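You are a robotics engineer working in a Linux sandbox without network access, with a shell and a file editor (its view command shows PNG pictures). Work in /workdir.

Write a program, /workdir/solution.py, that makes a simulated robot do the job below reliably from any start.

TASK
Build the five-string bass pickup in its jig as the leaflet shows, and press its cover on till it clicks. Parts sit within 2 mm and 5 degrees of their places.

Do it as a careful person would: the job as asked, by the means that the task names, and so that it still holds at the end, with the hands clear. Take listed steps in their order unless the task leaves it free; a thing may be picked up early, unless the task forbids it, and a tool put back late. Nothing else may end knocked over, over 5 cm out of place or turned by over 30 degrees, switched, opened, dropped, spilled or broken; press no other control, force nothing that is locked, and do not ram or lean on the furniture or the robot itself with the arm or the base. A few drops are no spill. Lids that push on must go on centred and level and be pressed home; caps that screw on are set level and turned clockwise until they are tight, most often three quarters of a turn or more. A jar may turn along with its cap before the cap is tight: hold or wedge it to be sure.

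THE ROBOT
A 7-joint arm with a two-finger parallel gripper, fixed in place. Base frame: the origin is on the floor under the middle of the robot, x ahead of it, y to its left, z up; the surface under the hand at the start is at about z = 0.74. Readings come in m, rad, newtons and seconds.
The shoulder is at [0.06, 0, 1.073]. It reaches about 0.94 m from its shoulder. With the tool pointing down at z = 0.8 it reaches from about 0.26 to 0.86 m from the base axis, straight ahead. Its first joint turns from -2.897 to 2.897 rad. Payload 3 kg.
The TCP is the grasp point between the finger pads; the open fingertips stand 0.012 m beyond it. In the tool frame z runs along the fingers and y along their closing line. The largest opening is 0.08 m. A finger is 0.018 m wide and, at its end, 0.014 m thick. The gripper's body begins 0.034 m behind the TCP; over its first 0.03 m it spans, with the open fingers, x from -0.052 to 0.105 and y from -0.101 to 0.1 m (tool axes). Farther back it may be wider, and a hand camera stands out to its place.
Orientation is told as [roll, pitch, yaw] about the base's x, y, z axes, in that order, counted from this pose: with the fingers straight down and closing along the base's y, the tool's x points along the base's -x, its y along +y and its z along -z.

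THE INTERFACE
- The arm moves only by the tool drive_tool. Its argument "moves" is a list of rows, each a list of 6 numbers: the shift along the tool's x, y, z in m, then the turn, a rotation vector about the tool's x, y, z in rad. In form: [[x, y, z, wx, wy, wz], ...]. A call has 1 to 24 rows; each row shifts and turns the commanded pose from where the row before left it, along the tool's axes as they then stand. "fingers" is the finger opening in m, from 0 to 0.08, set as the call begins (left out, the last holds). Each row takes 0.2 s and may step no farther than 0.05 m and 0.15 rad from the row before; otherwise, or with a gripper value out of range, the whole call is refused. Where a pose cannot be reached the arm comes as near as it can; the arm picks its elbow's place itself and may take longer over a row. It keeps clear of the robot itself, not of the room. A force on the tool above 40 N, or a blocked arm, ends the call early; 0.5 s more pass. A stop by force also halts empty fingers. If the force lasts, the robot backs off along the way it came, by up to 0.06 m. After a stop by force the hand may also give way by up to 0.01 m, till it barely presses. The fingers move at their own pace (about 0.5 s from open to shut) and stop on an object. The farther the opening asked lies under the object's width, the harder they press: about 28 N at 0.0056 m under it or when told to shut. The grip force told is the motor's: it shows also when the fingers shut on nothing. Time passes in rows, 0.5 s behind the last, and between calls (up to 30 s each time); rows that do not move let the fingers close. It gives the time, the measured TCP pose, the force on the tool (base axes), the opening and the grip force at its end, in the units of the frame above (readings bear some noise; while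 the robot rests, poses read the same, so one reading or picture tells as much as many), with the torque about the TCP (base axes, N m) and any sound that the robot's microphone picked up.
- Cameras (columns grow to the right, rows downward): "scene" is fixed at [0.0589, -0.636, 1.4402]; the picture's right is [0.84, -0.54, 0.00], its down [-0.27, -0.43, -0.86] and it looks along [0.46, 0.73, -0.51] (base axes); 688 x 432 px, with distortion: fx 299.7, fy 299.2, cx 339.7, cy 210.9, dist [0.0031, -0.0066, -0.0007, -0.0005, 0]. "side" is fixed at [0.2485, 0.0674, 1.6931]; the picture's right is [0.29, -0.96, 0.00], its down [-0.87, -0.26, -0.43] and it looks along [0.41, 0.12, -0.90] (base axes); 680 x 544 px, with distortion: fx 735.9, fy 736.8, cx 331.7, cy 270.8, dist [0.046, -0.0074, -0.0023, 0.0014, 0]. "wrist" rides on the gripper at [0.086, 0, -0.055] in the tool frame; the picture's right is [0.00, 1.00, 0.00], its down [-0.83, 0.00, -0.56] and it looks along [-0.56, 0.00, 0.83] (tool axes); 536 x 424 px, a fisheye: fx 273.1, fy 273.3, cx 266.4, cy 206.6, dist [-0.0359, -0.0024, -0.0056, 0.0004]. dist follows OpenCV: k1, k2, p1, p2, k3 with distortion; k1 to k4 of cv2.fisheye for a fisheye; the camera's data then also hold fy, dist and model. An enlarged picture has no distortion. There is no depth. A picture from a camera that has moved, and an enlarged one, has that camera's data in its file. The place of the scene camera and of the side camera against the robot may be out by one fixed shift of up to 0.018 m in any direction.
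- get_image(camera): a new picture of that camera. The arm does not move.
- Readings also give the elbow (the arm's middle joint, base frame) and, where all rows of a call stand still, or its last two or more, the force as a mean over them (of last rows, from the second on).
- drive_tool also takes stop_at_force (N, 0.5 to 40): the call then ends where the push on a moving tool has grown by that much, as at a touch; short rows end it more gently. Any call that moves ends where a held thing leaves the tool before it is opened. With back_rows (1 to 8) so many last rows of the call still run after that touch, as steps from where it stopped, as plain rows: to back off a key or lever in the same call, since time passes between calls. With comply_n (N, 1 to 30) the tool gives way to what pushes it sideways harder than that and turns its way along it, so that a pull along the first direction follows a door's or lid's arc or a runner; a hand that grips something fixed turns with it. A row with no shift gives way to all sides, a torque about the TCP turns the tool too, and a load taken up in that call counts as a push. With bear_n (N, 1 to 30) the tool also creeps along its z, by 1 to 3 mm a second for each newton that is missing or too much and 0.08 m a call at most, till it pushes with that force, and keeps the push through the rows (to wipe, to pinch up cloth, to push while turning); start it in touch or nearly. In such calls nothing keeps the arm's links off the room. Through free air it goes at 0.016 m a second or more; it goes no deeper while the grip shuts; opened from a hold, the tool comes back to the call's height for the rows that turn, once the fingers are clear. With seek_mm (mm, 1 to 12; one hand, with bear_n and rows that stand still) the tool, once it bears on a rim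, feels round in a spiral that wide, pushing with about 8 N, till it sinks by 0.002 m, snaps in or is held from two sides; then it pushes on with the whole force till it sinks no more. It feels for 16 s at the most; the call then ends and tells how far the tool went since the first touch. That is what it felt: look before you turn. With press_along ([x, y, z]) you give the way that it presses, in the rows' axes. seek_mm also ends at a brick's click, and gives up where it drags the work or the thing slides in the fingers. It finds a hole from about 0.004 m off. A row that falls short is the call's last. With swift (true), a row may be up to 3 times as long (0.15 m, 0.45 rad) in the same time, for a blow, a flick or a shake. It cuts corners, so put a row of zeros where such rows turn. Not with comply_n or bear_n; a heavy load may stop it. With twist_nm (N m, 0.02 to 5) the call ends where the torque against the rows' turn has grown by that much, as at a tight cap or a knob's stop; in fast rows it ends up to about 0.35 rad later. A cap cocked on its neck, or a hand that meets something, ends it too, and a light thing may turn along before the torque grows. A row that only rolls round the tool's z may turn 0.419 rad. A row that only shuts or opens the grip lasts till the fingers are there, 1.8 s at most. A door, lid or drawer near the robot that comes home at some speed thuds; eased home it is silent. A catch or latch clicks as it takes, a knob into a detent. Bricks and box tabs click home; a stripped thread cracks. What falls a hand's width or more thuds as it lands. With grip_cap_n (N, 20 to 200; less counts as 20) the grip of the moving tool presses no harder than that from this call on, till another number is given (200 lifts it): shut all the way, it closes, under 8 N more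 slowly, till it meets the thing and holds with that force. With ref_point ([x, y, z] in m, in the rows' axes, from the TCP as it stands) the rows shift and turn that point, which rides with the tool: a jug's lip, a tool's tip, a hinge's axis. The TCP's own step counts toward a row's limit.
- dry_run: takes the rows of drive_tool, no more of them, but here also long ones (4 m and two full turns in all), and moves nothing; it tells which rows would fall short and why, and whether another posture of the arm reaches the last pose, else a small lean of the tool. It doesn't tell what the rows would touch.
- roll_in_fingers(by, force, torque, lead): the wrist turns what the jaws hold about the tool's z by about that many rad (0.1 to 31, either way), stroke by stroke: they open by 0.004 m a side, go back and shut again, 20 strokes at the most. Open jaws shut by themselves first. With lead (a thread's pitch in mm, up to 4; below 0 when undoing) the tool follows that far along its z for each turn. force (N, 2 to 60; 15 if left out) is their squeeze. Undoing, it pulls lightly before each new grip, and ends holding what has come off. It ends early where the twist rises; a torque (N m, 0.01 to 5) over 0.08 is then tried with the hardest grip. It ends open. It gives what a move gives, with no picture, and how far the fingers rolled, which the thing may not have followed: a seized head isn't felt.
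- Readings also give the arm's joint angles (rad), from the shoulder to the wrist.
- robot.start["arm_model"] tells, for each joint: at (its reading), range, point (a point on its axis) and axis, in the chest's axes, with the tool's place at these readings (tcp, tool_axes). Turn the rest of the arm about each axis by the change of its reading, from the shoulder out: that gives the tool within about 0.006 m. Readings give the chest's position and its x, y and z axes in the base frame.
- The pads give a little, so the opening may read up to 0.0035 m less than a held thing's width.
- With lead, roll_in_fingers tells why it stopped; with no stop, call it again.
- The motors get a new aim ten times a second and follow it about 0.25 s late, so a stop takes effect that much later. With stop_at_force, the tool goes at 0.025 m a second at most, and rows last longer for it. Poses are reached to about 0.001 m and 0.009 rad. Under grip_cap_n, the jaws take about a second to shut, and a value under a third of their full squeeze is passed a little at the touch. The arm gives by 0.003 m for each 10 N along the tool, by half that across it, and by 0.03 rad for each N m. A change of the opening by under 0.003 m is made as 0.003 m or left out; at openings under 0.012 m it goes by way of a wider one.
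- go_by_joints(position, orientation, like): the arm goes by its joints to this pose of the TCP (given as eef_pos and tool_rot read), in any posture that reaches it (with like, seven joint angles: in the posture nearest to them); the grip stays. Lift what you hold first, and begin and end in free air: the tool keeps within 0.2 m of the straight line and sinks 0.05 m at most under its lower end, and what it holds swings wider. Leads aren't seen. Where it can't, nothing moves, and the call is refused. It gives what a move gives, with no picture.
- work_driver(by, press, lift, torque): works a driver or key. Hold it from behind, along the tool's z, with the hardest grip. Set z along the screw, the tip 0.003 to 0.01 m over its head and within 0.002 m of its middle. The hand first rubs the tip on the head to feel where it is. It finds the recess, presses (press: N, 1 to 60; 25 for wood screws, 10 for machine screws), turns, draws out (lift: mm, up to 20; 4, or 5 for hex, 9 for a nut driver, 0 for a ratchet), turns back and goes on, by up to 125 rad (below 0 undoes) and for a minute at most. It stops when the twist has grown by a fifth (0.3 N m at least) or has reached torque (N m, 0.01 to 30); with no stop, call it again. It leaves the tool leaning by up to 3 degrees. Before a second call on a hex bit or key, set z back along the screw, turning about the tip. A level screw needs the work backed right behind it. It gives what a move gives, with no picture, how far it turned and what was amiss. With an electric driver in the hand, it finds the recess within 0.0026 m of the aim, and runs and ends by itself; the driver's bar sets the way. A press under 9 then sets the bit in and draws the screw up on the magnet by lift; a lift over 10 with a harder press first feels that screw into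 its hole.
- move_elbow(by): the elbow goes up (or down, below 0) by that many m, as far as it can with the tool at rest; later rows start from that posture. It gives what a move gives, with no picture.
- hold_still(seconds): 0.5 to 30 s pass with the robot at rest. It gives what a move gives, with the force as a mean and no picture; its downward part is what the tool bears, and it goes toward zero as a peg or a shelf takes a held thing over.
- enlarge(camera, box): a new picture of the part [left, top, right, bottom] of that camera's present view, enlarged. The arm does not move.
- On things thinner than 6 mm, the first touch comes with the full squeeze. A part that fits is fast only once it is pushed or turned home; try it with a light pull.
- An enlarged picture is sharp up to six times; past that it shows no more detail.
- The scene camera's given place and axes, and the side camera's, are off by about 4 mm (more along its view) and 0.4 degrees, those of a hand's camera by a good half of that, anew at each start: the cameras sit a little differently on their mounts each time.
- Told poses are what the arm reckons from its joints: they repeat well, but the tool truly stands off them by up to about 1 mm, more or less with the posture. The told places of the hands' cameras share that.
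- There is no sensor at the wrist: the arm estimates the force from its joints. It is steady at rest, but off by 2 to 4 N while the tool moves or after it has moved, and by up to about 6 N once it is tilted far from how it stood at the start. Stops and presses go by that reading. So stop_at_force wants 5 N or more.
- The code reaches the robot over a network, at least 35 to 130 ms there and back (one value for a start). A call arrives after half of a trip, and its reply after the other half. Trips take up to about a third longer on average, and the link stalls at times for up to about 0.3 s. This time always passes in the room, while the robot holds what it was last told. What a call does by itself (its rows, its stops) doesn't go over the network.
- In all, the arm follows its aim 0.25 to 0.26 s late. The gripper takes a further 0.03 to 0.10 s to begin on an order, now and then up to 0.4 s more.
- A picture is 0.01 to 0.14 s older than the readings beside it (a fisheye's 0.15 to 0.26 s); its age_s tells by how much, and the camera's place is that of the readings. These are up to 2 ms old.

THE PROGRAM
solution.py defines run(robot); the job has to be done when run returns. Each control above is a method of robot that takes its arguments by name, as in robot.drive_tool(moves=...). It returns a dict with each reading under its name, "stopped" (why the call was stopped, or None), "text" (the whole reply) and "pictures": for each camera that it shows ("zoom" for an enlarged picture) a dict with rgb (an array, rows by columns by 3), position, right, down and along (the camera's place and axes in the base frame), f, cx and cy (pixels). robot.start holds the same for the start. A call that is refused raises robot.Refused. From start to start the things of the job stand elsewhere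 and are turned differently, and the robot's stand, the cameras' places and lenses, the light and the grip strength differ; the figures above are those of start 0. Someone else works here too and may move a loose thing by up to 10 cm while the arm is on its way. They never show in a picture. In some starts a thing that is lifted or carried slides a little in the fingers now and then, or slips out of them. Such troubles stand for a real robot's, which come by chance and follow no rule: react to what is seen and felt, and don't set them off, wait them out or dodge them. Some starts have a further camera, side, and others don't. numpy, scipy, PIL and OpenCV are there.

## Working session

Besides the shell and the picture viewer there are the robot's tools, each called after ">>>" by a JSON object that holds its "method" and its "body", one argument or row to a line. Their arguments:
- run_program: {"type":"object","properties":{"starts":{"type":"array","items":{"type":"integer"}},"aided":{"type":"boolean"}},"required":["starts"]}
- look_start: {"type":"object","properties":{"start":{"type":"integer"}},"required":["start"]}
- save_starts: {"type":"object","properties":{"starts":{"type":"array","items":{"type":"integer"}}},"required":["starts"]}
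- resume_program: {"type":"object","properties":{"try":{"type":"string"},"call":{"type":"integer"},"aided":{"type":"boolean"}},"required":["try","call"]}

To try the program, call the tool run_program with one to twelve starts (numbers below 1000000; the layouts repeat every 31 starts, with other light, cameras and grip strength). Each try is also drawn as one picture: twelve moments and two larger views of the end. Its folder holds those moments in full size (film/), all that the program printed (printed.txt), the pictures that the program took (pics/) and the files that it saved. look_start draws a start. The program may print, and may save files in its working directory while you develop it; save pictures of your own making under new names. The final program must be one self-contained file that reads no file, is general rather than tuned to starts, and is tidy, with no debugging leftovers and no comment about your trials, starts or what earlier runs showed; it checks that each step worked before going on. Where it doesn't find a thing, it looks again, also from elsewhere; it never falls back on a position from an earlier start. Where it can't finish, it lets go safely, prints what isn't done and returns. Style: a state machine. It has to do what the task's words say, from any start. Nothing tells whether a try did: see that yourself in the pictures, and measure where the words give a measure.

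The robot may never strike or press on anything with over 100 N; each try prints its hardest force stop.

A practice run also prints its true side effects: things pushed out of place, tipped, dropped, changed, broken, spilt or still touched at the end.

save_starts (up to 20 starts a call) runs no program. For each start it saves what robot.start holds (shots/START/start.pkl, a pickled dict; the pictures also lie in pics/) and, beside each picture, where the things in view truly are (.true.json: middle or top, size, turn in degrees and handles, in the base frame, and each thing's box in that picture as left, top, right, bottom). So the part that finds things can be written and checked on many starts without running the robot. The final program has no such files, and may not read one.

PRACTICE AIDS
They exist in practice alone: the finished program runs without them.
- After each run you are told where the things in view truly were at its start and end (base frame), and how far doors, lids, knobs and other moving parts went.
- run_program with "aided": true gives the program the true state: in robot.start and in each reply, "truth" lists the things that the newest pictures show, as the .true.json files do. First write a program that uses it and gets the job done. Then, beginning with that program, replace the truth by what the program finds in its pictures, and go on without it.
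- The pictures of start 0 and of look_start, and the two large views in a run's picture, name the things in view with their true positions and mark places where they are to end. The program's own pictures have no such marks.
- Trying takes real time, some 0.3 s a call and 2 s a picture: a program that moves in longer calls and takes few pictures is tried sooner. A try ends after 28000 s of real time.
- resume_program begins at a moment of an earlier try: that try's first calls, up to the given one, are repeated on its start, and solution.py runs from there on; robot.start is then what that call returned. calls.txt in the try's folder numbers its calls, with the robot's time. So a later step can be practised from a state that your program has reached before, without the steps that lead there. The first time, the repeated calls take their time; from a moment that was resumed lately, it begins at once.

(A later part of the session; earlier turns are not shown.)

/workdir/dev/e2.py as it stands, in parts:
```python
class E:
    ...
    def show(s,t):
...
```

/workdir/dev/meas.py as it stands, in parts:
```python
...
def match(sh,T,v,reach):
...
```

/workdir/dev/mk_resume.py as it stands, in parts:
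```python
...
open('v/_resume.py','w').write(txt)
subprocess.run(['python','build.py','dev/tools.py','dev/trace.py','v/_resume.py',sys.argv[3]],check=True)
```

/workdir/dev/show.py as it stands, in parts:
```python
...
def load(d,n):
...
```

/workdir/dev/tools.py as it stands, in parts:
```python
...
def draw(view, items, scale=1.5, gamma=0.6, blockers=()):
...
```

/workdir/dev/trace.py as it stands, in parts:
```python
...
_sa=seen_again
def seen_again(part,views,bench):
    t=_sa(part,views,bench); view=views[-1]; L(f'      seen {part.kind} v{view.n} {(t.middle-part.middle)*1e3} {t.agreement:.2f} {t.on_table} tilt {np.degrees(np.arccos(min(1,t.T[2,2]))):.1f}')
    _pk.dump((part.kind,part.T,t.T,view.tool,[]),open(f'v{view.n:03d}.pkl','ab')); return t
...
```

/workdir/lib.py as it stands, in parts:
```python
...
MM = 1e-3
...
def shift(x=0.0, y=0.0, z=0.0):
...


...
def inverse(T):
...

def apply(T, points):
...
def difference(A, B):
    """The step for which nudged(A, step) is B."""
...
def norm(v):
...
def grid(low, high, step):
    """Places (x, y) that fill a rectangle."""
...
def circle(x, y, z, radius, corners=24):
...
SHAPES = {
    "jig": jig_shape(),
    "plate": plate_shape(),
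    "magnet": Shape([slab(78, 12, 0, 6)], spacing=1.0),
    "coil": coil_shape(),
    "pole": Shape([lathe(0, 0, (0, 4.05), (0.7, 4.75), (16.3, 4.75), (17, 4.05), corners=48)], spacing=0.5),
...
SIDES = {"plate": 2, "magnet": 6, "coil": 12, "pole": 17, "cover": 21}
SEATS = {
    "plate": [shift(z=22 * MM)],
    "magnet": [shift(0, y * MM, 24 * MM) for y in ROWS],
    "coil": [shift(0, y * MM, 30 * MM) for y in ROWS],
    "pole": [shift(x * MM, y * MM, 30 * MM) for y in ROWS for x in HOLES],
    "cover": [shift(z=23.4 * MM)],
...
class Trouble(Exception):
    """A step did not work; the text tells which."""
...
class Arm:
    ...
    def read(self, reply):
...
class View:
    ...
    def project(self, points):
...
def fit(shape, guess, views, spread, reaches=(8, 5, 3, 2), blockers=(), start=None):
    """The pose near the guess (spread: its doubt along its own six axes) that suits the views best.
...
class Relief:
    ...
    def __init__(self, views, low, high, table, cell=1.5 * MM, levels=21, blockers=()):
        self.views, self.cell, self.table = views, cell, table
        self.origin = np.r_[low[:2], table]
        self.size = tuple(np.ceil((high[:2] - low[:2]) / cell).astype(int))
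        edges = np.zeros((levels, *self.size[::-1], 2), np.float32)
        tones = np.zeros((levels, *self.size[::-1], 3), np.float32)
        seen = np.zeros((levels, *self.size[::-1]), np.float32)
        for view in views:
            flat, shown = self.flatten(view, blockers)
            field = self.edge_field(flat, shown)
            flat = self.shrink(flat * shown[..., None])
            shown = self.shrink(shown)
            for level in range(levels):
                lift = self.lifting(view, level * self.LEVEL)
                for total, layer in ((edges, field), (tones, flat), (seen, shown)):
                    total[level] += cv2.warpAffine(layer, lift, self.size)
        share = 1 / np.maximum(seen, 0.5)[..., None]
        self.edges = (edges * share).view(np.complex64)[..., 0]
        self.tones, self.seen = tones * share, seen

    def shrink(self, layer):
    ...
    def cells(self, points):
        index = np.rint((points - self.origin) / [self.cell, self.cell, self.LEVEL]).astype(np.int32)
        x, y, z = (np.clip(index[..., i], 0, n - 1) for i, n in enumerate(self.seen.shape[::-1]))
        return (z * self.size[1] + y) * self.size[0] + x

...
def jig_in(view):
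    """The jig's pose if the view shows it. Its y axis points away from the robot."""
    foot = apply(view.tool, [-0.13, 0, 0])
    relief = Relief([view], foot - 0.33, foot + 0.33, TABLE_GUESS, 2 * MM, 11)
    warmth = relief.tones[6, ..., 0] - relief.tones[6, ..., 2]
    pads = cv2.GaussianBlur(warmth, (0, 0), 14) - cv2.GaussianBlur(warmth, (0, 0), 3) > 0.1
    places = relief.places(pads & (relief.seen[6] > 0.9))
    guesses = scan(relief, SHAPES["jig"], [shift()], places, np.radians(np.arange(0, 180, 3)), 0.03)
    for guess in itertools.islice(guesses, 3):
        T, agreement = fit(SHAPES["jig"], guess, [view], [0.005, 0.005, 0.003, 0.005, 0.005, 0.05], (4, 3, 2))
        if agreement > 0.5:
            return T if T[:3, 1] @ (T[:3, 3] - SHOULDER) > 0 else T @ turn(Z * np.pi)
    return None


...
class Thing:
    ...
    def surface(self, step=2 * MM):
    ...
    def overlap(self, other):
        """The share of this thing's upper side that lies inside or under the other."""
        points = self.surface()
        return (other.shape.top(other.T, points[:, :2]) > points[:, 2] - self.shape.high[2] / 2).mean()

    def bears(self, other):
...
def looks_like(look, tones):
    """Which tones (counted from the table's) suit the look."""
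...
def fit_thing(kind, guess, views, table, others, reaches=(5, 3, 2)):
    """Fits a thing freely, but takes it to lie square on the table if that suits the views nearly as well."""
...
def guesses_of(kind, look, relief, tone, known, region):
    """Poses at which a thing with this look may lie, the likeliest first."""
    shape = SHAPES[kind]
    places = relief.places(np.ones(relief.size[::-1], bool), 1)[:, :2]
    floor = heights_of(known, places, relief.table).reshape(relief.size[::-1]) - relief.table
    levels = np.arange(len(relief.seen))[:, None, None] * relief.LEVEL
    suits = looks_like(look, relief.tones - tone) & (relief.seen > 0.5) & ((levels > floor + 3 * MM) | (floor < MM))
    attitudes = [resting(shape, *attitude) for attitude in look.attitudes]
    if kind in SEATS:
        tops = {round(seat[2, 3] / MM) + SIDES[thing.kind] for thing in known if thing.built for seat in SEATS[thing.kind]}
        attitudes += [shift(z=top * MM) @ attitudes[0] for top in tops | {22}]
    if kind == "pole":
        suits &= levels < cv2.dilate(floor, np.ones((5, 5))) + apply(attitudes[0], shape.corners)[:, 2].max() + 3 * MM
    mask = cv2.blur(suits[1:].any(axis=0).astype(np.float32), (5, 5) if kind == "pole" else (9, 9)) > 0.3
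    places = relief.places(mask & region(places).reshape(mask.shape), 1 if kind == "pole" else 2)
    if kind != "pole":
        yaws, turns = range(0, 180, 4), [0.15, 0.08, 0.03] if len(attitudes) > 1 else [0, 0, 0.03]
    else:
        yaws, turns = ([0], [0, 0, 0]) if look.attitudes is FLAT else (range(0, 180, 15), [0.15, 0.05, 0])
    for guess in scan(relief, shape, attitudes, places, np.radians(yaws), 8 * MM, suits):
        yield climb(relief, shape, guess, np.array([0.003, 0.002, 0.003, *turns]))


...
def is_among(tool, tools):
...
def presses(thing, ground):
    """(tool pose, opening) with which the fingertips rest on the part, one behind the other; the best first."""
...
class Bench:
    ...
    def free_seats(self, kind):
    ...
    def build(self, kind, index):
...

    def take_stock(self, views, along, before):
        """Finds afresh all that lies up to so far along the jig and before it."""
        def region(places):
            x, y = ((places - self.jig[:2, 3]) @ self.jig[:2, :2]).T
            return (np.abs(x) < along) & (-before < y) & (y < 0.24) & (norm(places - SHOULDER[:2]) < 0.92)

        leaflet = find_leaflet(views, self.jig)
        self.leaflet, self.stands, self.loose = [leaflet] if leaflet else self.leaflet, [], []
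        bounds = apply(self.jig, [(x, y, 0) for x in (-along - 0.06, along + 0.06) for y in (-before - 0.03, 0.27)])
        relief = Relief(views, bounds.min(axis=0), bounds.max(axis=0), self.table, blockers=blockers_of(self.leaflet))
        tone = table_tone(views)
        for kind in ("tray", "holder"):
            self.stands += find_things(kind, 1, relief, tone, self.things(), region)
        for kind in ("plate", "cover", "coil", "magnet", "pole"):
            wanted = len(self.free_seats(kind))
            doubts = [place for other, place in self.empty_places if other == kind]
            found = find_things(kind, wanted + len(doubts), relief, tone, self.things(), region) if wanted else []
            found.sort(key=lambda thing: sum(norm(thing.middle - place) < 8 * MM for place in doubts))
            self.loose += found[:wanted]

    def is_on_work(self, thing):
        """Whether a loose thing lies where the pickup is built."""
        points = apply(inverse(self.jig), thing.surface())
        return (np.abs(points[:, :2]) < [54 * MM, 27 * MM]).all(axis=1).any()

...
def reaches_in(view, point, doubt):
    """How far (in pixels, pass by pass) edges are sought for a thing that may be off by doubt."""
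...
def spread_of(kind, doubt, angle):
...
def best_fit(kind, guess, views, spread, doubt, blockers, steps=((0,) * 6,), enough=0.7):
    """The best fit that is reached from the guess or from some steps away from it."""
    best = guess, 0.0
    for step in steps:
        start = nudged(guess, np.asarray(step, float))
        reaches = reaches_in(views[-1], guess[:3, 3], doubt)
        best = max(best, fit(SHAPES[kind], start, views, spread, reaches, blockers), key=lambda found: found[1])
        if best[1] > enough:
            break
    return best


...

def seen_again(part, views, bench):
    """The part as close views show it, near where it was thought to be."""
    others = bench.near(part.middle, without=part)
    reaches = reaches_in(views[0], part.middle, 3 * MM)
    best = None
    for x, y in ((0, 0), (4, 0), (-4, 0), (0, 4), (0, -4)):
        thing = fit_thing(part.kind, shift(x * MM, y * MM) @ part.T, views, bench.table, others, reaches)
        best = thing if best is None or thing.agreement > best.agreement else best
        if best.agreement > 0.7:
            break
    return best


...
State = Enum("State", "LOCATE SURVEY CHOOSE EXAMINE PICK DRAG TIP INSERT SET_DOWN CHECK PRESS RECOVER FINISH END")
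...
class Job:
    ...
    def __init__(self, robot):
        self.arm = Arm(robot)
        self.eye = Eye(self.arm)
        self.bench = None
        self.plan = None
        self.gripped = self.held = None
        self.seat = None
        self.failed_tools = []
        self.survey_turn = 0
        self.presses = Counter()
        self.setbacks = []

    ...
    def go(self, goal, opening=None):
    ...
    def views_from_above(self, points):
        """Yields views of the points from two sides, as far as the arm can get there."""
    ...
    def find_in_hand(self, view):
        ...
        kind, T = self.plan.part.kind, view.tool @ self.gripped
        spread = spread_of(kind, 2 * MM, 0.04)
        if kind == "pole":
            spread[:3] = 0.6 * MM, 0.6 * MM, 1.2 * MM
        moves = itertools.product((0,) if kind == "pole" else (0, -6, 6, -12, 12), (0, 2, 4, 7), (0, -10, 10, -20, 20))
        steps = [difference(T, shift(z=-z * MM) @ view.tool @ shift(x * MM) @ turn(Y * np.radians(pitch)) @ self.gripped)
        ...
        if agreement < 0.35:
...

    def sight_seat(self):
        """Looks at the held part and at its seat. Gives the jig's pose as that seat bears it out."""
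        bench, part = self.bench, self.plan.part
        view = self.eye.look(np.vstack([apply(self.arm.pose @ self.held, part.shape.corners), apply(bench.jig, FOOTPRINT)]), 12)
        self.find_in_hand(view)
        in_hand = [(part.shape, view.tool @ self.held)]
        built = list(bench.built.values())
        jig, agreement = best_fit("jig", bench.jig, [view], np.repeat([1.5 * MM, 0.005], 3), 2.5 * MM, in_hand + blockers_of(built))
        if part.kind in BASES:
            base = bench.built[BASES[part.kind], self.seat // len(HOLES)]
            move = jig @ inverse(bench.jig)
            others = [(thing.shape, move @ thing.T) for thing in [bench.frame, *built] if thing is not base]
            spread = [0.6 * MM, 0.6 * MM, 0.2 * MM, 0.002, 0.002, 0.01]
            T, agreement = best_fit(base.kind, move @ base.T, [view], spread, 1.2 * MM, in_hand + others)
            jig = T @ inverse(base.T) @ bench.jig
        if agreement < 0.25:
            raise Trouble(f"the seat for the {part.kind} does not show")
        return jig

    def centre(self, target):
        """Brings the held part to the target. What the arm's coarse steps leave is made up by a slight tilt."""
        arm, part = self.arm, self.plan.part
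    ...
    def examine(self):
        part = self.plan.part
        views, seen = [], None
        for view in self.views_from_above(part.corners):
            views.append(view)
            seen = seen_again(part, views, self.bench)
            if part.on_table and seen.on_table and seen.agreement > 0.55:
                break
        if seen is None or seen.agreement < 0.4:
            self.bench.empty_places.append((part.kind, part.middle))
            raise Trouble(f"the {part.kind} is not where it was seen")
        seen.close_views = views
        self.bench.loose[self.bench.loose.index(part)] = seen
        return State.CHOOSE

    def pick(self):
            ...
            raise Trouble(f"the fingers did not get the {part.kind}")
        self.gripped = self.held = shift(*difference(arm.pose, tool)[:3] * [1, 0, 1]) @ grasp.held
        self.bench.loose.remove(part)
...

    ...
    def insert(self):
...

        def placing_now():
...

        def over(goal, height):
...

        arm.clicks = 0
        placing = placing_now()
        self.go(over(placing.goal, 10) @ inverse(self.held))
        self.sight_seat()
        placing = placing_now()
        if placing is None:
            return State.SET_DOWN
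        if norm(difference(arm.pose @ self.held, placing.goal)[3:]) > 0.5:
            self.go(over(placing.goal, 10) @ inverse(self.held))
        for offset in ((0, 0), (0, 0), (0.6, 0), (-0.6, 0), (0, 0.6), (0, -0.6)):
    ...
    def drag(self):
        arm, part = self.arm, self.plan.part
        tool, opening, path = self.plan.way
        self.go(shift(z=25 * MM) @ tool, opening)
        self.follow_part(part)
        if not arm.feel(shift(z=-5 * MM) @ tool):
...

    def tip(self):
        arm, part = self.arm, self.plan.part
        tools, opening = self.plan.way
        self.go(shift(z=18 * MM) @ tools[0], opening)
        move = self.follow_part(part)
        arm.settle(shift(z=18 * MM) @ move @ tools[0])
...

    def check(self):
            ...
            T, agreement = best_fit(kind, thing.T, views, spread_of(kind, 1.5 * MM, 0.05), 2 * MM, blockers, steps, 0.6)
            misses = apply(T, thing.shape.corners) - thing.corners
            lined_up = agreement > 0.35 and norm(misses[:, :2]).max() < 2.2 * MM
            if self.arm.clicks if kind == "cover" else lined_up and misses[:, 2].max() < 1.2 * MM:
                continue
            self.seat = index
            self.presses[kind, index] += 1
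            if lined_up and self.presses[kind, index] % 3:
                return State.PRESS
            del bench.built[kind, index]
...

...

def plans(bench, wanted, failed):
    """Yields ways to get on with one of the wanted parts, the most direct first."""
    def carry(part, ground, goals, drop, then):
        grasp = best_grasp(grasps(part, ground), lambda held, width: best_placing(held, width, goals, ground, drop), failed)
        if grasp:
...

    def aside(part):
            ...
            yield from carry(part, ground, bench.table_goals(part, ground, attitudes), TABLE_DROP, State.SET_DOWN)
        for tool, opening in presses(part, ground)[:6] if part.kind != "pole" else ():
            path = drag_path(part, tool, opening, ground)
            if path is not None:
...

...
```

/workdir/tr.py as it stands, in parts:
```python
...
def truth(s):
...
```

View /workdir/v/a.png

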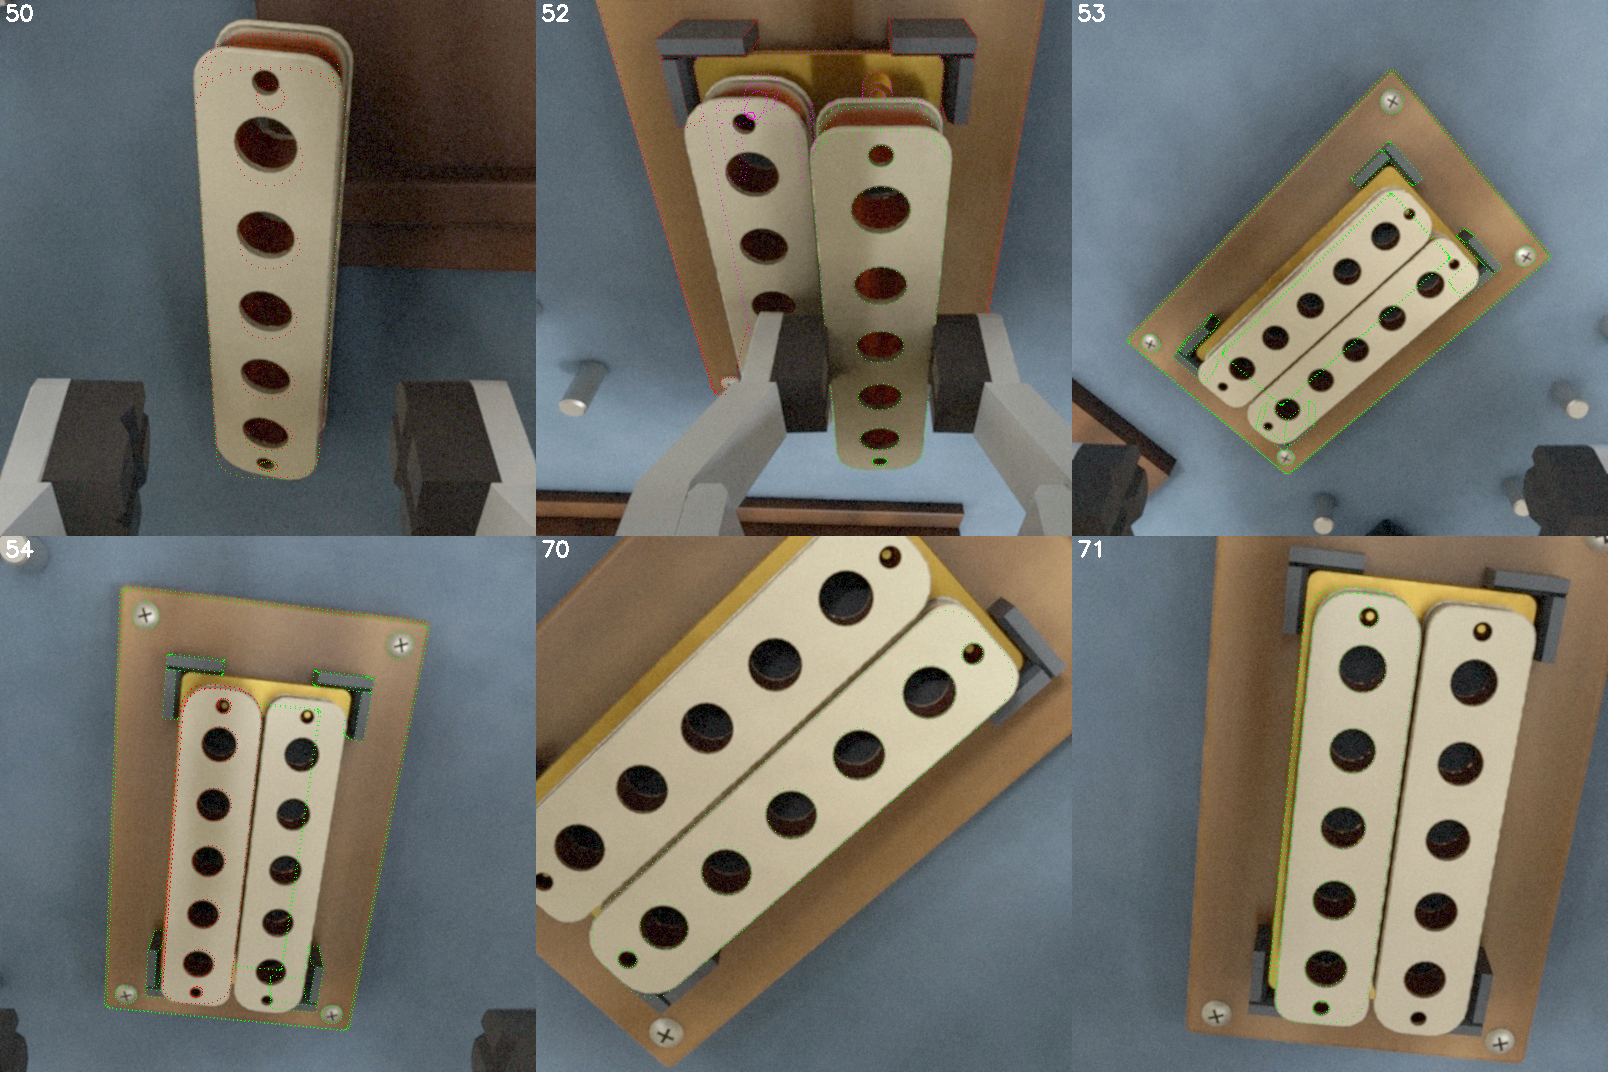

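```bash
cd /workdir && sed -n 134,140p runs/026_start193/log.txt | cut -c1-150; cat > dev/t_chk.py <<'EOF'
import sys,re,glob,os
exec(open('dev/show.py').read().split("if __name__")[0])
# every check fit: seated hypothesis against free fit
for d in sys.argv[1:]:
    if not os.path.exists(d+'/log.txt'): continue
    L=open(d+'/log.txt').read().split('\n'); done=set(); out={}
    for l in L:
        m=re.match(r'\s+fit (\w+) v\[(\d+), (\d+)\]',l)
        if not m or m.group(3) in done: continue
        done.add(m.group(3)); vs=[]
        for n in (m.group(2),m.group(3)):
            v,fits=load(d,n); k,g,T,tool,_=fits[0]; v.tool=g@inverse(T)@tool; vs.append(v)
        for k,g,T,tool,bl in fits[1:]:
            bl=[(SHAPES[a],B) for a,B in bl]
            qf=fit(SHAPES[k],T,vs,[1e-6]*6,(2,),bl)[1]
            sp=spread_of(k,0.05*MM,0.0005); sp[[0,1,5]]=0.3*MM,0.3*MM,0.001 if k=='pole' else 0.005; sp[2]=0.1*MM
            Ts,qs=fit(SHAPES[k],g,vs,sp,(4,3,2),bl)
            ms=apply(T,SHAPES[k].corners)-apply(g,SHAPES[k].corners); m2=apply(Ts,SHAPES[k].corners)-apply(g,SHAPES[k].corners)
            bad=norm(ms[:,:2]).max()>2.2*MM or ms[:,2].max()>1.2*MM
            out.setdefault(k,[]).append(f'{qs:.2f}/{qf:.2f}'+(f'!(z{m2[:,2].max()*1e3:.1f})' if bad else ''))
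    print(d[5:],' '.join(f'{k}:'+','.join(v if k!='pole' else [x for x in v if '!' in x or x==min(v)]) for k,v in out.items()),flush=True)
EOF
timeout 570 python dev/t_chk.py runs/026_start{189,191,192,196,201,203,204} runs/023_* runs/026_start193 2>&1 | cut -c1-330
```

```text
== choose call180 t319 coil
    PICK State.INSERT coil [789.51  10.7  756.73] 0.1s
    held [-0.   0.  19.8] rot [0. 0. 0.] open 36
== examine call180 t319 coil
      seen coil v48 [-1.87  0.78 -1.06] 0.75 False tilt 15.0
      seen coil v49 [-1.37  3.55  0.73] 0.49 False tilt 21.2
== choose call188 t333 coil
026_start189 plate:0.74/0.75 magnet:0.85/0.93,0.86/0.93,0.59/0.81!(z0.0),0.86/0.94,0.57/0.81!(z0.0),0.84/0.94,0.60/0.84!(z0.0),0.88/0.95,0.84/0.93 coil:0.76/0.77,0.76/0.78,0.78/0.79 pole:0.43/0.50 cover:0.70/0.75
026_start191 plate:0.73/0.74 magnet:0.81/0.93,0.81/0.94,0.82/0.88 coil:0.75/0.76,0.69/0.70,0.78/0.79 pole:0.39/0.47 cover:0.70/0.73
026_start192 plate:0.69/0.69 magnet:0.81/0.93,0.82/0.92,0.81/0.92 coil:0.66/0.68,0.76/0.76,0.76/0.68 pole:0.41/0.43 cover:0.66/0.71
026_start196 plate:0.70/0.71 magnet:0.80/0.88,0.81/0.90,0.79/0.88 coil:0.67/0.68,0.66/0.66,0.62/0.73 pole:0.37/0.45,0.40/0.42!(z-0.0) cover:0.63/0.69
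026_start201 plate:0.77/0.78 magnet:0.87/0.96,0.85/0.96,0.85/0.93 coil:0.87/0.86,0.88/0.88,0.88/0.89 pole:0.48/0.67 cover:0.82/0.79
026_start203 plate:0.76/0.77 magnet:0.90/0.96,0.87/0.93,0.84/0.90 coil:0.86/0.88,0.87/0.88,0.82/0.84 pole:0.48/0.62 cover:0.77/0.78
026_start204 plate:0.79/0.80 magnet:0.90/0.97,0.91/0.98,0.89/0.91 coil:0.82/0.83,0.83/0.85,0.81/0.86 pole:0.45/0.61 cover:0.78/0.78
023_start133 plate:0.76/0.77 magnet:0.85/0.91,0.86/0.90,0.82/0.94 coil:0.79/0.83,0.81/0.84,0.81/0.79 pole:0.51/0.59 cover:0.74/0.76
023_start136 plate:0.73/0.74 magnet:0.79/0.91,0.79/0.92,0.79/0.92 coil:0.67/0.69,0.69/0.71,0.74/0.78 pole:0.37/0.44 cover:0.69/0.72
023_start169 plate:0.78/0.80 magnet:0.85/0.91,0.73/0.91,0.83/0.88 coil:0.83/0.85,0.82/0.84,0.81/0.86 pole:0.56/0.62 cover:0.80/0.81
023_start174 plate:0.77/0.78 magnet:0.89/0.91,0.91/0.93,0.84/0.87 coil:0.83/0.84,0.82/0.83,0.83/0.85 pole:0.55/0.55 cover:0.75/0.77
023_start176 plate:0.79/0.81 magnet:0.87/0.95,0.89/0.93,0.89/0.92 coil:0.87/0.88,0.88/0.83,0.80/0.83 pole:0.60/0.71 cover:0.83/0.83
023_start180 plate:0.80/0.81 magnet:0.89/0.94,0.89/0.92,0.87/0.87 coil:0.82/0.84,0.83/0.79,0.85/0.84 pole:0.49/0.54 cover:0.79/0.79
026_start193 plate:0.74/0.75 magnet:0.79/0.89,0.78/0.89,0.82/0.90 coil:0.67/0.70,0.45/0.64!(z-0.0)
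```

```bash
cd /workdir && cat > dev/t_chk2.py <<'EOF'
import sys
exec(open('dev/show.py').read().split("if __name__")[0])
d='runs/026_start193'; vs=[]
for n in (53,54):
    v,fits=load(d,n); k,g,T,tool,_=fits[0]; v.tool=g@inverse(T)@tool; vs.append(v); J=g
k,g,T,tool,bl=fits[1]
ims=[]
for v in vs:
    c=v.project(apply(J,Z*0.04)); row=[]
    for it in ([(SHAPES[k],J@S) for S in SEATS['coil']],[(SHAPES[k],T)]):
        im=draw(v,it,scale=2.2,gamma=0.9); x,y=(c*2.2).astype(int); im=cv2.copyMakeBorder(im,400,400,400,400,0); row.append(im[y+400-390:y+400+390,x+400-350:x+400+350])
    ims.append(np.hstack(row))
cv2.imwrite('v/a.png',np.vstack(ims))
EOF
python dev/t_chk2.py
```

```text
(no output)
```

View /workdir/v/a.png

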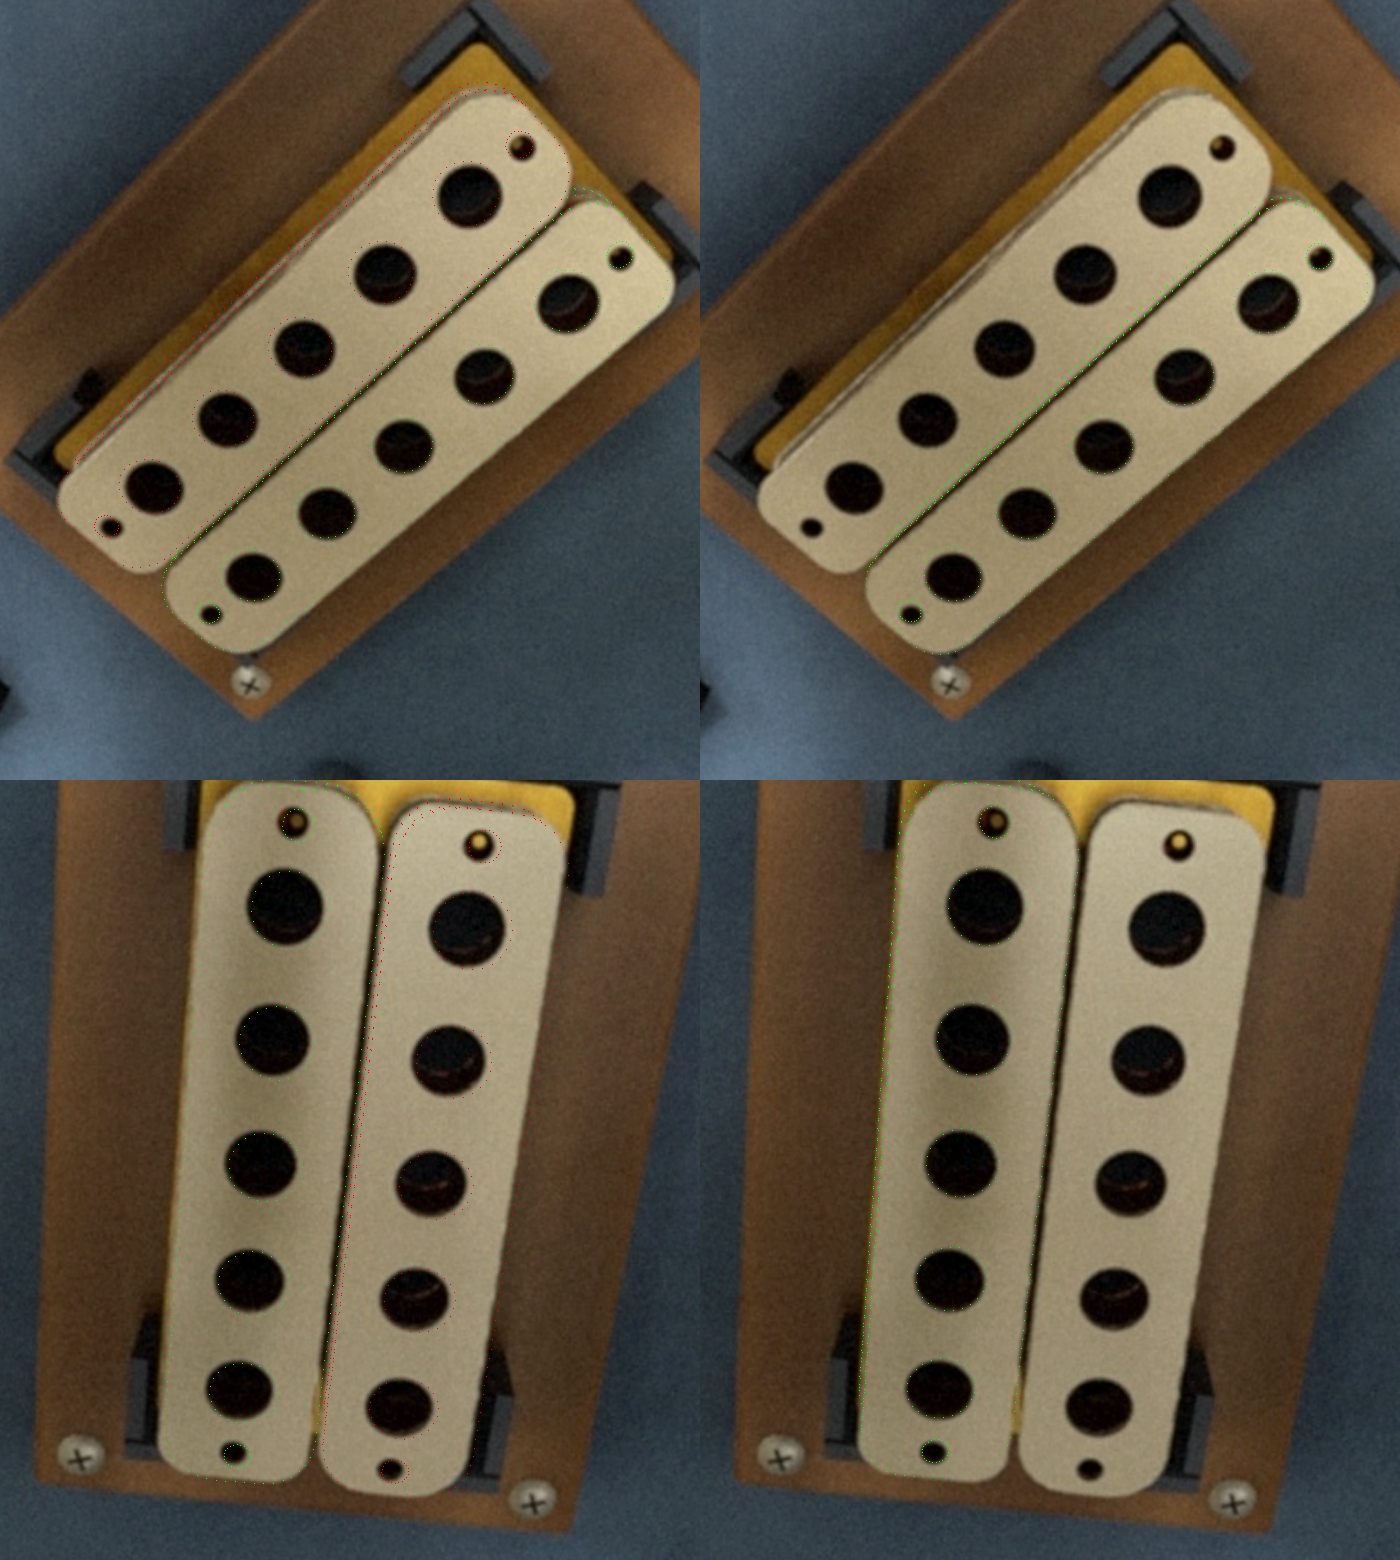

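```bash
cd /workdir && cat > dev/t_chk3.py <<'EOF'
import sys,re,glob,os
exec(open('dev/show.py').read().split("if __name__")[0])
for d in sys.argv[1:]:
    L=open(d+'/log.txt').read().split('\n'); last={}
    for l in L:
        m=re.match(r'\s+fit (coil|pole) v\[(\d+), (\d+)\]',l)
        if m: last[m.group(1)]=(m.group(2),m.group(3))
    for kind,ns in last.items():
        vs=[]
        for n in ns:
            v,fits=load(d,n); k,g,T,tool,_=fits[0]; v.tool=g@inverse(T)@tool; vs.append(v); J=g
        o=[]
        for i,S in enumerate(SEATS['pole']):
            bl=[(SHAPES['coil'],J@C) for C in SEATS['coil']]+[(SHAPES['pole'],J@C) for j,C in enumerate(SEATS['pole']) if j!=i and kind=='pole']
            T,q=best_fit('pole',J@S,vs,spread_of('pole',1.5*MM,0.05),2*MM,bl)
            top=apply(J@S,Z*0.017)+grid((-0.003,-0.003),(0.003,0.003),0.001)@np.eye(2,3); ring=apply(J@S,np.array(circle(0,0,12,7.5))*MM)
            def tone(P): return np.median([v.tones[u[1],u[0]].mean() for v in vs for u in v.project(P).astype(int)])
            o.append(f'{q:.2f}z{difference(J@S,T)[2]*1e3:.1f}d{tone(top)-tone(ring):.1f}')
        print(d[5:],'EMPTY' if kind=='coil' else 'full ',' '.join(o),flush=True)
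EOF
timeout 570 python dev/t_chk3.py runs/026_start{189,196,201} runs/023_start136 2>&1 | cut -c1-330
cat > dev/t_x.py <<'EOF'
exec(open('dev/show.py').read().split("if __name__")[0])
d='runs/026_start193'; vs=[]
for n in (48,49,50):
    v,fits=load(d,n); vs.append(v)
    if n==48: k,g,T1,_,_=fits[0]
for views in (vs[:1],vs[:2],vs):
  for name,G in (('survey',g),('first',T1)):
    t=fit_thing('coil',G,views,0.7392,[],reaches_in(views[0],G[:3,3],3*MM)); print(len(views),name,t.middle*1e3,np.degrees(Rotation.from_matrix(t.T[:3,:3]).as_euler('xyz')),round(t.agreement,2))
EOF
python dev/t_x.py
```

```text
026_start189 EMPTY 0.71z-4.2d-1.6 0.76z-4.2d-1.7 0.69z-4.2d-1.8 0.62z-4.1d-1.9 0.50z-4.1d-1.8 0.68z-4.1d-1.5 0.49z-2.4d-1.6 0.68z-4.0d-1.7 0.65z-4.1d-1.9 0.65z-4.1d-1.9
026_start189 full  0.59z-0.3d0.0 0.61z-0.2d-0.0 0.60z-0.1d-0.0 0.63z-0.1d-0.1 0.73z-0.1d-0.1 0.54z-0.1d-0.1 0.48z0.1d-0.2 0.52z-0.1d-0.0 0.58z-0.1d-0.1 0.64z0.2d-0.1
026_start196 EMPTY 0.62z-4.3d-1.8 0.62z-4.2d-2.0 0.61z-4.4d-1.9 0.50z-4.2d-1.8 0.41z-2.6d-1.7 0.50z-3.4d-1.8 0.48z-4.0d-1.9 0.49z-4.1d-1.9 0.48z-4.2d-1.8 0.48z-4.1d-1.8
026_start196 full  0.46z0.0d-0.0 0.40z-0.1d-0.1 0.47z-0.0d-0.1 0.48z-0.6d-0.0 0.53z-0.6d0.0 0.45z0.0d-0.0 0.40z-0.5d-0.1 0.40z-0.1d-0.2 0.52z-0.5d-0.0 0.52z-0.6d-0.1
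026_start201 EMPTY 0.65z-4.1d-1.9 0.67z-4.0d-1.8 0.62z-4.0d-1.8 0.62z-4.1d-1.9 0.57z-3.9d-2.0 0.64z-3.9d-1.7 0.62z-4.0d-1.8 0.62z-3.8d-1.8 0.60z-4.1d-1.9 0.58z-3.9d-2.0
026_start201 full  0.77z-0.1d-0.1 0.71z-0.4d0.0 0.64z-0.2d-0.1 0.75z-0.1d-0.0 0.81z-0.2d-0.1 0.72z-0.2d-0.1 0.63z-0.2d-0.1 0.71z-0.2d-0.2 0.58z-0.8d-0.1 0.66z0.2d-0.1
023_start136 EMPTY 0.67z-4.2d-1.8 0.67z-4.3d-1.8 0.64z-4.2d-1.9 0.65z-4.2d-1.9 0.63z-4.3d-1.8 0.66z-4.1d-1.7 0.66z-4.1d-1.8 0.66z-4.1d-1.8 0.65z-4.2d-1.9 0.64z-4.2d-1.8
023_start136 full  0.62z-0.1d-0.0 0.61z-0.2d-0.1 0.52z-0.1d-0.1 0.50z-0.2d-0.1 0.57z-0.1d-0.0 0.49z-0.5d0.0 0.43z0.5d-0.0 0.44z-0.1d-0.2 0.52z-0.5d-0.1 0.60z-0.2d-0.2
1 survey [787.65  11.49 755.65] [-6.66 13.49 73.77] 0.76
1 first [787.61  11.5  755.8 ] [-6.51 13.47 73.73] 0.77
2 survey [788.54  11.38 755.  ] [-12.55  13.29  73.77] 0.48
2 first [787.23  11.75 756.91] [-4.89 13.81 73.7 ] 0.57
3 survey [788.91  11.45 754.79] [-16.69  13.37  73.78] 0.37
3 first [787.25  11.76 756.76] [-4.63 13.59 73.72] 0.58
```

```bash
cd /workdir && python - <<'EOF'
def sub(p,pairs):
    s=open(p).read()
    for a,b in pairs:
        assert s.count(a)==1,(p,a,s.count(a))
        s=s.replace(a,b)
    open(p,'w').write(s)
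sub('src/e_search.py',[('''        share = 1 / np.maximum(seen, 0.5)[..., None]
        self.edges = (edges * share).view(np.complex64)[..., 0]
        self.tones, self.seen = tones * share, seen
''','''        for total in (edges, tones):
            total /= np.maximum(seen, 0.5)[..., None]
        self.edges, self.tones, self.shown = edges.view(np.complex64)[..., 0], tones, seen > 0.5
'''),("self.seen.shape","self.shown.shape")])
sub('src/f_survey.py',[("(relief.seen[6] > 0.9)","relief.shown[6]")])
sub('src/g_things.py',[("len(relief.seen)","len(relief.shown)"),
("    suits = looks_like(look, relief.tones - tone) & (relief.seen > 0.5) & ((levels > floor + 3 * MM) | (floor < MM))\n",
"    suits = np.array([looks_like(look, tones - tone) for tones in relief.tones])\n    suits &= relief.shown & ((levels > floor + 3 * MM) | (floor < MM))\n"),
('''        """The share of this thing's upper side that lies inside or under the other."""
        points = self.surface()
        return (other.shape.top(other.T, points[:, :2]) > points[:, 2] - self.shape.high[2] / 2).mean()
''','''        """The share of this thing's underside that lies inside or under the other."""
        points = 2 * apply(self.T, Z * SIDES.get(self.kind, 12) * MM / 2) - self.surface()
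        return (other.shape.top(other.T, points[:, :2]) > points[:, 2] + 4 * MM).mean()
''')])
sub('src/i_bench.py',[
('''        best = max(best, fit(SHAPES[kind], start, views, spread, reaches, blockers), key=lambda found: found[1])
''','''        found = fit(SHAPES[kind], start, views, spread, reaches, blockers)
        best = found if found[1] > best[1] + 0.04 else best
'''),
('''def seen_again(part, views, bench):
    """The part as close views show it, near where it was thought to be."""''','''def seen_again(part, guess, views, bench):
    """The part as close views show it, near the guess."""'''),
("shift(x * MM, y * MM) @ part.T, views","shift(x * MM, y * MM) @ guess, views"),
('''    def take_stock(''','''    def off_seat(self, kind, index, T):
        """How far the middle line of a part's upper side lies beside its place, and how far above or below."""
        reach = 0 if kind == "pole" else SHAPES[kind].high[0]
        ends = np.array([(x, 0, SIDES[kind] * MM) for x in (-reach, reach)])
        found = apply(inverse(self.jig @ SEATS[kind][index]) @ T, ends)
        misses = found[found[:, 0].argsort()] - ends
        return norm(misses[:, :2]).max(), max(misses[:, 2], key=abs)

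    def take_stock('''),
('''    def is_on_work(''','''    def is_seated(self, kind, index, T):
        beside, above = self.off_seat(kind, index, T)
        return beside < 2 * MM and -2 * MM < above < 1.2 * MM

    def is_on_work('''),
])
sub('src/j_job.py',[
('''        spread = spread_of(kind, 2 * MM, 0.04)
        if kind == "pole":
            spread[:3] = 0.6 * MM, 0.6 * MM, 1.2 * MM
''','''        spread = spread_of(kind, np.array([0.6, 0.6, 1.2]) * MM, 0.04)
'''),
("shift(*difference(arm.pose, tool)[:3] * [1, 0, 1]) @ grasp.held","shift(difference(arm.pose, tool)[0]) @ grasp.held"),
('''        part = self.plan.part
        views, seen = [], None
        for view in self.views_from_above(part.corners):
            views.append(view)
            seen = seen_again(part, views, self.bench)
            if part.on_table and seen.on_table and seen.agreement > 0.55:
                break
        if seen is None or seen.agreement < 0.4:
            self.bench.empty_places.append((part.kind, part.middle))
            raise Trouble(f"the {part.kind} is not where it was seen")
        seen.close_views = views
        self.bench.loose[self.bench.loose.index(part)] = seen
        return State.CHOOSE
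''','''        bench, part = self.bench, self.plan.part
        views, seen = [], part
        for view in self.views_from_above(part.corners):
            views.append(view)
            seen = seen_again(part, seen.T, views, bench)
            if part.on_table and seen.on_table and seen.agreement > 0.55:
                break
        if not views or seen.agreement < 0.4:
            bench.empty_places.append((part.kind, part.middle))
            raise Trouble(f"the {part.kind} is not where it was seen")
        bench.loose.remove(part)
        for index in bench.free_seats(part.kind):
            if bench.is_seated(part.kind, index, seen.T):
                bench.build(part.kind, index)
                return State.CHECK
        seen.close_views = views
        bench.loose.append(seen)
        return State.CHOOSE
'''),
('''        placing = placing_now()
        self.go(over(placing.goal, 10) @ inverse(self.held))
        self.sight_seat()
        placing = placing_now()
        if placing is None:
            return State.SET_DOWN
''','''        placing = placing_now()
        if placing is not None:
            self.go(over(placing.goal, 10) @ inverse(self.held))
            self.sight_seat()
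            placing = placing_now()
        if placing is None:
            return State.SET_DOWN
'''),
('''            misses = apply(T, thing.shape.corners) - thing.corners
            lined_up = agreement > 0.35 and norm(misses[:, :2]).max() < 2.2 * MM
            if self.arm.clicks if kind == "cover" else lined_up and misses[:, 2].max() < 1.2 * MM:
                continue
            self.seat = index
            self.presses[kind, index] += 1
            if lined_up and self.presses[kind, index] % 3:
''','''            if self.arm.clicks if kind == "cover" else agreement > 0.3 and bench.is_seated(kind, index, T):
                continue
            beside, above = bench.off_seat(kind, index, T)
            self.seat = index
            self.presses[kind, index] += 1
            if agreement > 0.3 and beside < 2.5 * MM and above > -2 * MM and self.presses[kind, index] % 3:
'''),
("        tool, opening, path = self.plan.way\n","        tool, opening, path = self.plan.way\n        self.tried.append(tool)\n"),
("        tools, opening = self.plan.way\n","        tools, opening = self.plan.way\n        self.tried.append(tools[0])\n"),
("        if way:\n","        if way and not is_among(way[0][0], tried):\n"),
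('''        for tool, opening in presses(part, ground)[:6] if part.kind != "pole" else ():
''','''        ways = presses(part, ground) if part.kind != "pole" else []
        for tool, opening in [way for way in ways if not is_among(way[0], tried)][:6]:
'''),
("def plans(bench, wanted, failed):","def plans(bench, wanted, tried):"),
("goals, ground, drop), failed)","goals, ground, drop), tried)"),
])
s=open('src/j_job.py').read().replace("self.failed_tools","self.tried"); open('src/j_job.py','w').write(s)
sub('dev/trace.py',[("def seen_again(part,views,bench):\n    t=_sa(part,views,bench)","def seen_again(part,guess,views,bench):\n    t=_sa(part,guess,views,bench)")])
EOF
python build.py; grep -n "\.seen\b" lib.py dev/*.py; cat dev/det.sh dev/t_det.py dev/ds.py
```

```text
dev/t_c.py:12:            print(s,apply(inverse(J),q['centre'])*1e3,len(w),dstr(T,t.T),round(t.agreement,2),colour_share(t,LOOKS[kind][0],w,tone,[]),R.score(o,t.T[None,:3,3],t.T[None,:3,:3]),looks_like(LOOKS[kind][0],R.tones-tone).ravel()[R.cells(t.surface())].mean(),R.seen.ravel()[R.cells(t.middle)])
dev/t_jig.py:7:    mask=(cv2.GaussianBlur(warm,(0,0),14)-cv2.GaussianBlur(warm,(0,0),3)>0.15)&(R.seen[6]>0.9)
exec(open('dev/ds.py').read())
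EXTRA=int(os.environ.get('EXTRA',0))
for s,d in sets().items():
    if len(sys.argv)>1 and str(s%31) not in sys.argv[1:]: continue
    e,vs,x=load_views(d); J=x['jig']; vs=vs[x['n1']:]
    t0=time.time()
    C=apply(J,[[a,b,0] for a in (-0.46,0.46) for b in (-0.33,0.27)])
    L=find_leaflet(vs,J); tone=table_tone(vs)
    R=Relief(vs,C.min(0),C.max(0),J[2,3],blockers=blockers_of([L]))
    region=lambda p:(np.abs((p-J[:2,3])@J[:2,:2]-[0,-0.03])<[0.40,0.27]).all(axis=1)
    known=[Thing('jig',J),L]; TR=truth(s%31)
    o=f'{s%31}:'
    for kind,n in (('tray',1),('holder',1),('plate',1),('cover',1),('coil',2),('magnet',2),('pole',10)):
        c=find_things(kind,n+EXTRA,R,tone,known,region); good=[]
        for t in c:
            tr=[q for q in TR if KIND[q['name']]==kind]
            dist=min([norm(t.middle-q['centre']) for q in tr],default=0)*1e3
            if dist>6: o+=f' !!{kind} {t.agreement:.2f} d{dist:.0f}'
            else: good.append(t.agreement)
        known+=c[:n]
        o+=f' {kind[:3]}'+('' if len(good)==n else f'!!{len(good)}')+f' {min(good,default=0):.2f}'
    print(o,f'{time.time()-t0:.0f}s',flush=True)
    _pk.dump([(k.kind,k.T) for k in known],open(f'v/known{s%31}.pkl','wb'))
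exec(open('lib.py').read()); exec(open('dev/tools.py').read())
import time,glob,sys,os
sys.path.insert(0,'.')
from tr import truth
KIND={'brass baseplate':'plate','bar magnet':'magnet','pickup coil':'coil','steel pole':'pole','pickup cover':'cover'}
def sets():
    out={}
    for d in glob.glob('runs/01[3-6]_start*'):
        if os.path.exists(d+'/views.pkl'): out[int(d.split('start')[1])]=d
    return dict(sorted(out.items()))cat: dev/det.sh: No such file or directory
```

```bash
cd /workdir && (/usr/bin/time -v python dev/t_det.py $(seq 0 2 30) > v/o1.txt 2>&1 &) ; timeout 560 python dev/t_det.py $(seq 1 2 29) > v/o2.txt 2>&1; sleep 25; cat v/o1.txt v/o2.txt | grep -v "^\s" | sort -n; grep Maximum v/o1.txt
```

```text
bash: line 132: /usr/bin/time: No such file or directory
1: tra 0.68 hol 0.88 pla 0.82 cov 0.79 coi 0.74 mag 0.86 pol 0.55 22s
3: tra 0.75 hol 0.94 pla 0.80 cov 0.83 coi 0.86 mag 0.83 pol 0.58 23s
5: tra 0.76 hol 0.94 pla 0.83 cov 0.80 coi 0.84 mag 0.80 pol 0.55 22s
7: tra 0.68 hol 0.94 pla 0.84 cov 0.81 coi 0.72 mag 0.85 pol 0.53 17s
9: tra 0.74 hol 0.91 pla 0.81 cov 0.82 coi 0.72 mag 0.86 pol 0.54 24s
11: tra 0.74 hol 0.88 pla 0.77 cov 0.74 coi 0.68 mag 0.79 pol 0.53 21s
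13: tra 0.76 hol 0.94 pla 0.76 cov 0.82 coi 0.78 mag 0.67 pol 0.55 21s
15: tra 0.71 hol 0.87 pla 0.73 cov 0.72 coi 0.62 mag 0.77 pol 0.56 22s
17: tra 0.68 hol 0.91 pla 0.77 cov 0.67 coi 0.67 mag 0.80 pol 0.51 16s
19: tra 0.63 hol 0.83 pla 0.65 cov 0.61 coi 0.62 mag 0.66 pol 0.49 18s
21: tra 0.74 hol 0.87 pla 0.75 cov 0.79 coi 0.70 mag 0.77 pol 0.52 17s
23: tra 0.66 hol 0.88 pla 0.70 cov 0.71 coi 0.74 mag 0.82 pol 0.54 20s
25: tra 0.61 hol 0.95 pla 0.74 cov 0.79 coi 0.83 mag 0.81 pol!!9 0.54 19s
27: tra 0.73 hol 0.87 pla 0.84 cov 0.83 coi 0.82 mag 0.83 !!pole 0.45 d141 pol!!9 0.57 18s
29: tra 0.75 hol 0.90 pla 0.84 cov 0.90 coi 0.88 mag 0.86 pol 0.60 16s
```

```bash
cd /workdir && (python dev/t_det.py $(seq 0 4 30) > v/o1.txt 2>&1 &) ; timeout 560 python -c "
import sys,resource; sys.argv=['x']+[str(i) for i in range(2,31,4)]
exec(open('dev/t_det.py').read()); print(resource.getrusage(0).ru_maxrss)" > v/o2.txt 2>&1; sleep 15; cat v/o1.txt v/o2.txt | sort -n; python - <<'EOF'
import sys; sys.path.insert(0,'.')
from tr import truth
import pickle,numpy as np
for s in (25,27):
    K=pickle.load(open(f'v/known{s}.pkl','rb')); P=np.array([T[:3,3] for k,T in K if k=='pole'])
    for q in truth(s):
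        if 'pole' in q['name'] and np.linalg.norm(P[:,:2]-np.array(q['centre'])[:2],axis=1).min()>0.006: print(s,q)
EOF
```

```text
0: tra 0.75 hol 0.96 pla 0.81 cov 0.83 coi 0.81 mag 0.84 pol 0.58 28s
2: tra 0.70 hol 0.83 pla 0.81 cov 0.87 coi 0.76 mag 0.89 pol 0.57 33s
4: tra 0.74 hol 0.93 pla 0.81 cov 0.85 coi 0.77 mag 0.82 pol 0.59 33s
6: tra 0.44 hol 0.85 pla 0.55 cov 0.63 coi 0.63 mag 0.76 pol 0.52 26s
8: tra 0.69 hol 0.95 pla 0.78 cov 0.74 coi 0.63 mag 0.73 pol 0.56 31s
10: tra 0.63 hol 0.94 pla 0.82 cov 0.80 coi 0.75 mag 0.82 pol 0.56 25s
12: tra 0.63 hol 0.93 pla 0.80 cov 0.79 coi 0.80 mag 0.82 pol 0.56 31s
14: tra 0.71 hol 0.89 pla 0.66 cov 0.80 coi 0.69 mag 0.56 !!pole 0.43 d277 pol!!9 0.44 29s
16: tra 0.64 hol 0.94 pla 0.81 cov 0.75 coi 0.77 mag 0.79 pol 0.56 25s
18: tra 0.60 hol 0.89 pla 0.76 cov 0.85 coi 0.73 mag 0.80 pol 0.57 26s
20: tra 0.76 hol 0.86 pla 0.74 cov 0.79 coi 0.80 mag 0.77 pol 0.56 30s
22: tra 0.59 hol 0.87 pla 0.72 cov 0.68 coi 0.66 mag 0.82 pol 0.55 33s
24: tra 0.64 hol 0.91 pla 0.80 cov 0.72 coi 0.59 mag 0.80 pol 0.50 27s
26: tra 0.79 hol 0.93 pla 0.84 cov 0.82 coi 0.86 mag 0.88 pol 0.54 34s
28: tra 0.81 hol 0.94 pla 0.84 cov 0.79 coi 0.81 mag 0.83 pol 0.61 31s
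30: tra 0.68 hol 0.88 pla 0.79 cov 0.84 coi 0.81 mag 0.83 pol 0.55 26s
929504
25 {'name': 'steel pole', 'centre': [0.539, -0.349, 0.756], 'size': [0.01, 0.01, 0.017], 'yaw': 22.0, 'tilt': 0, 'foot_top_z': [0.748, 0.765]}
27 {'name': 'steel pole', 'centre': [0.601, -0.411, 0.756], 'size': [0.01, 0.01, 0.017], 'yaw': -129.0, 'tilt': 0, 'foot_top_z': [0.748, 0.765], 'box': [136, 223, 145, 232]}
```

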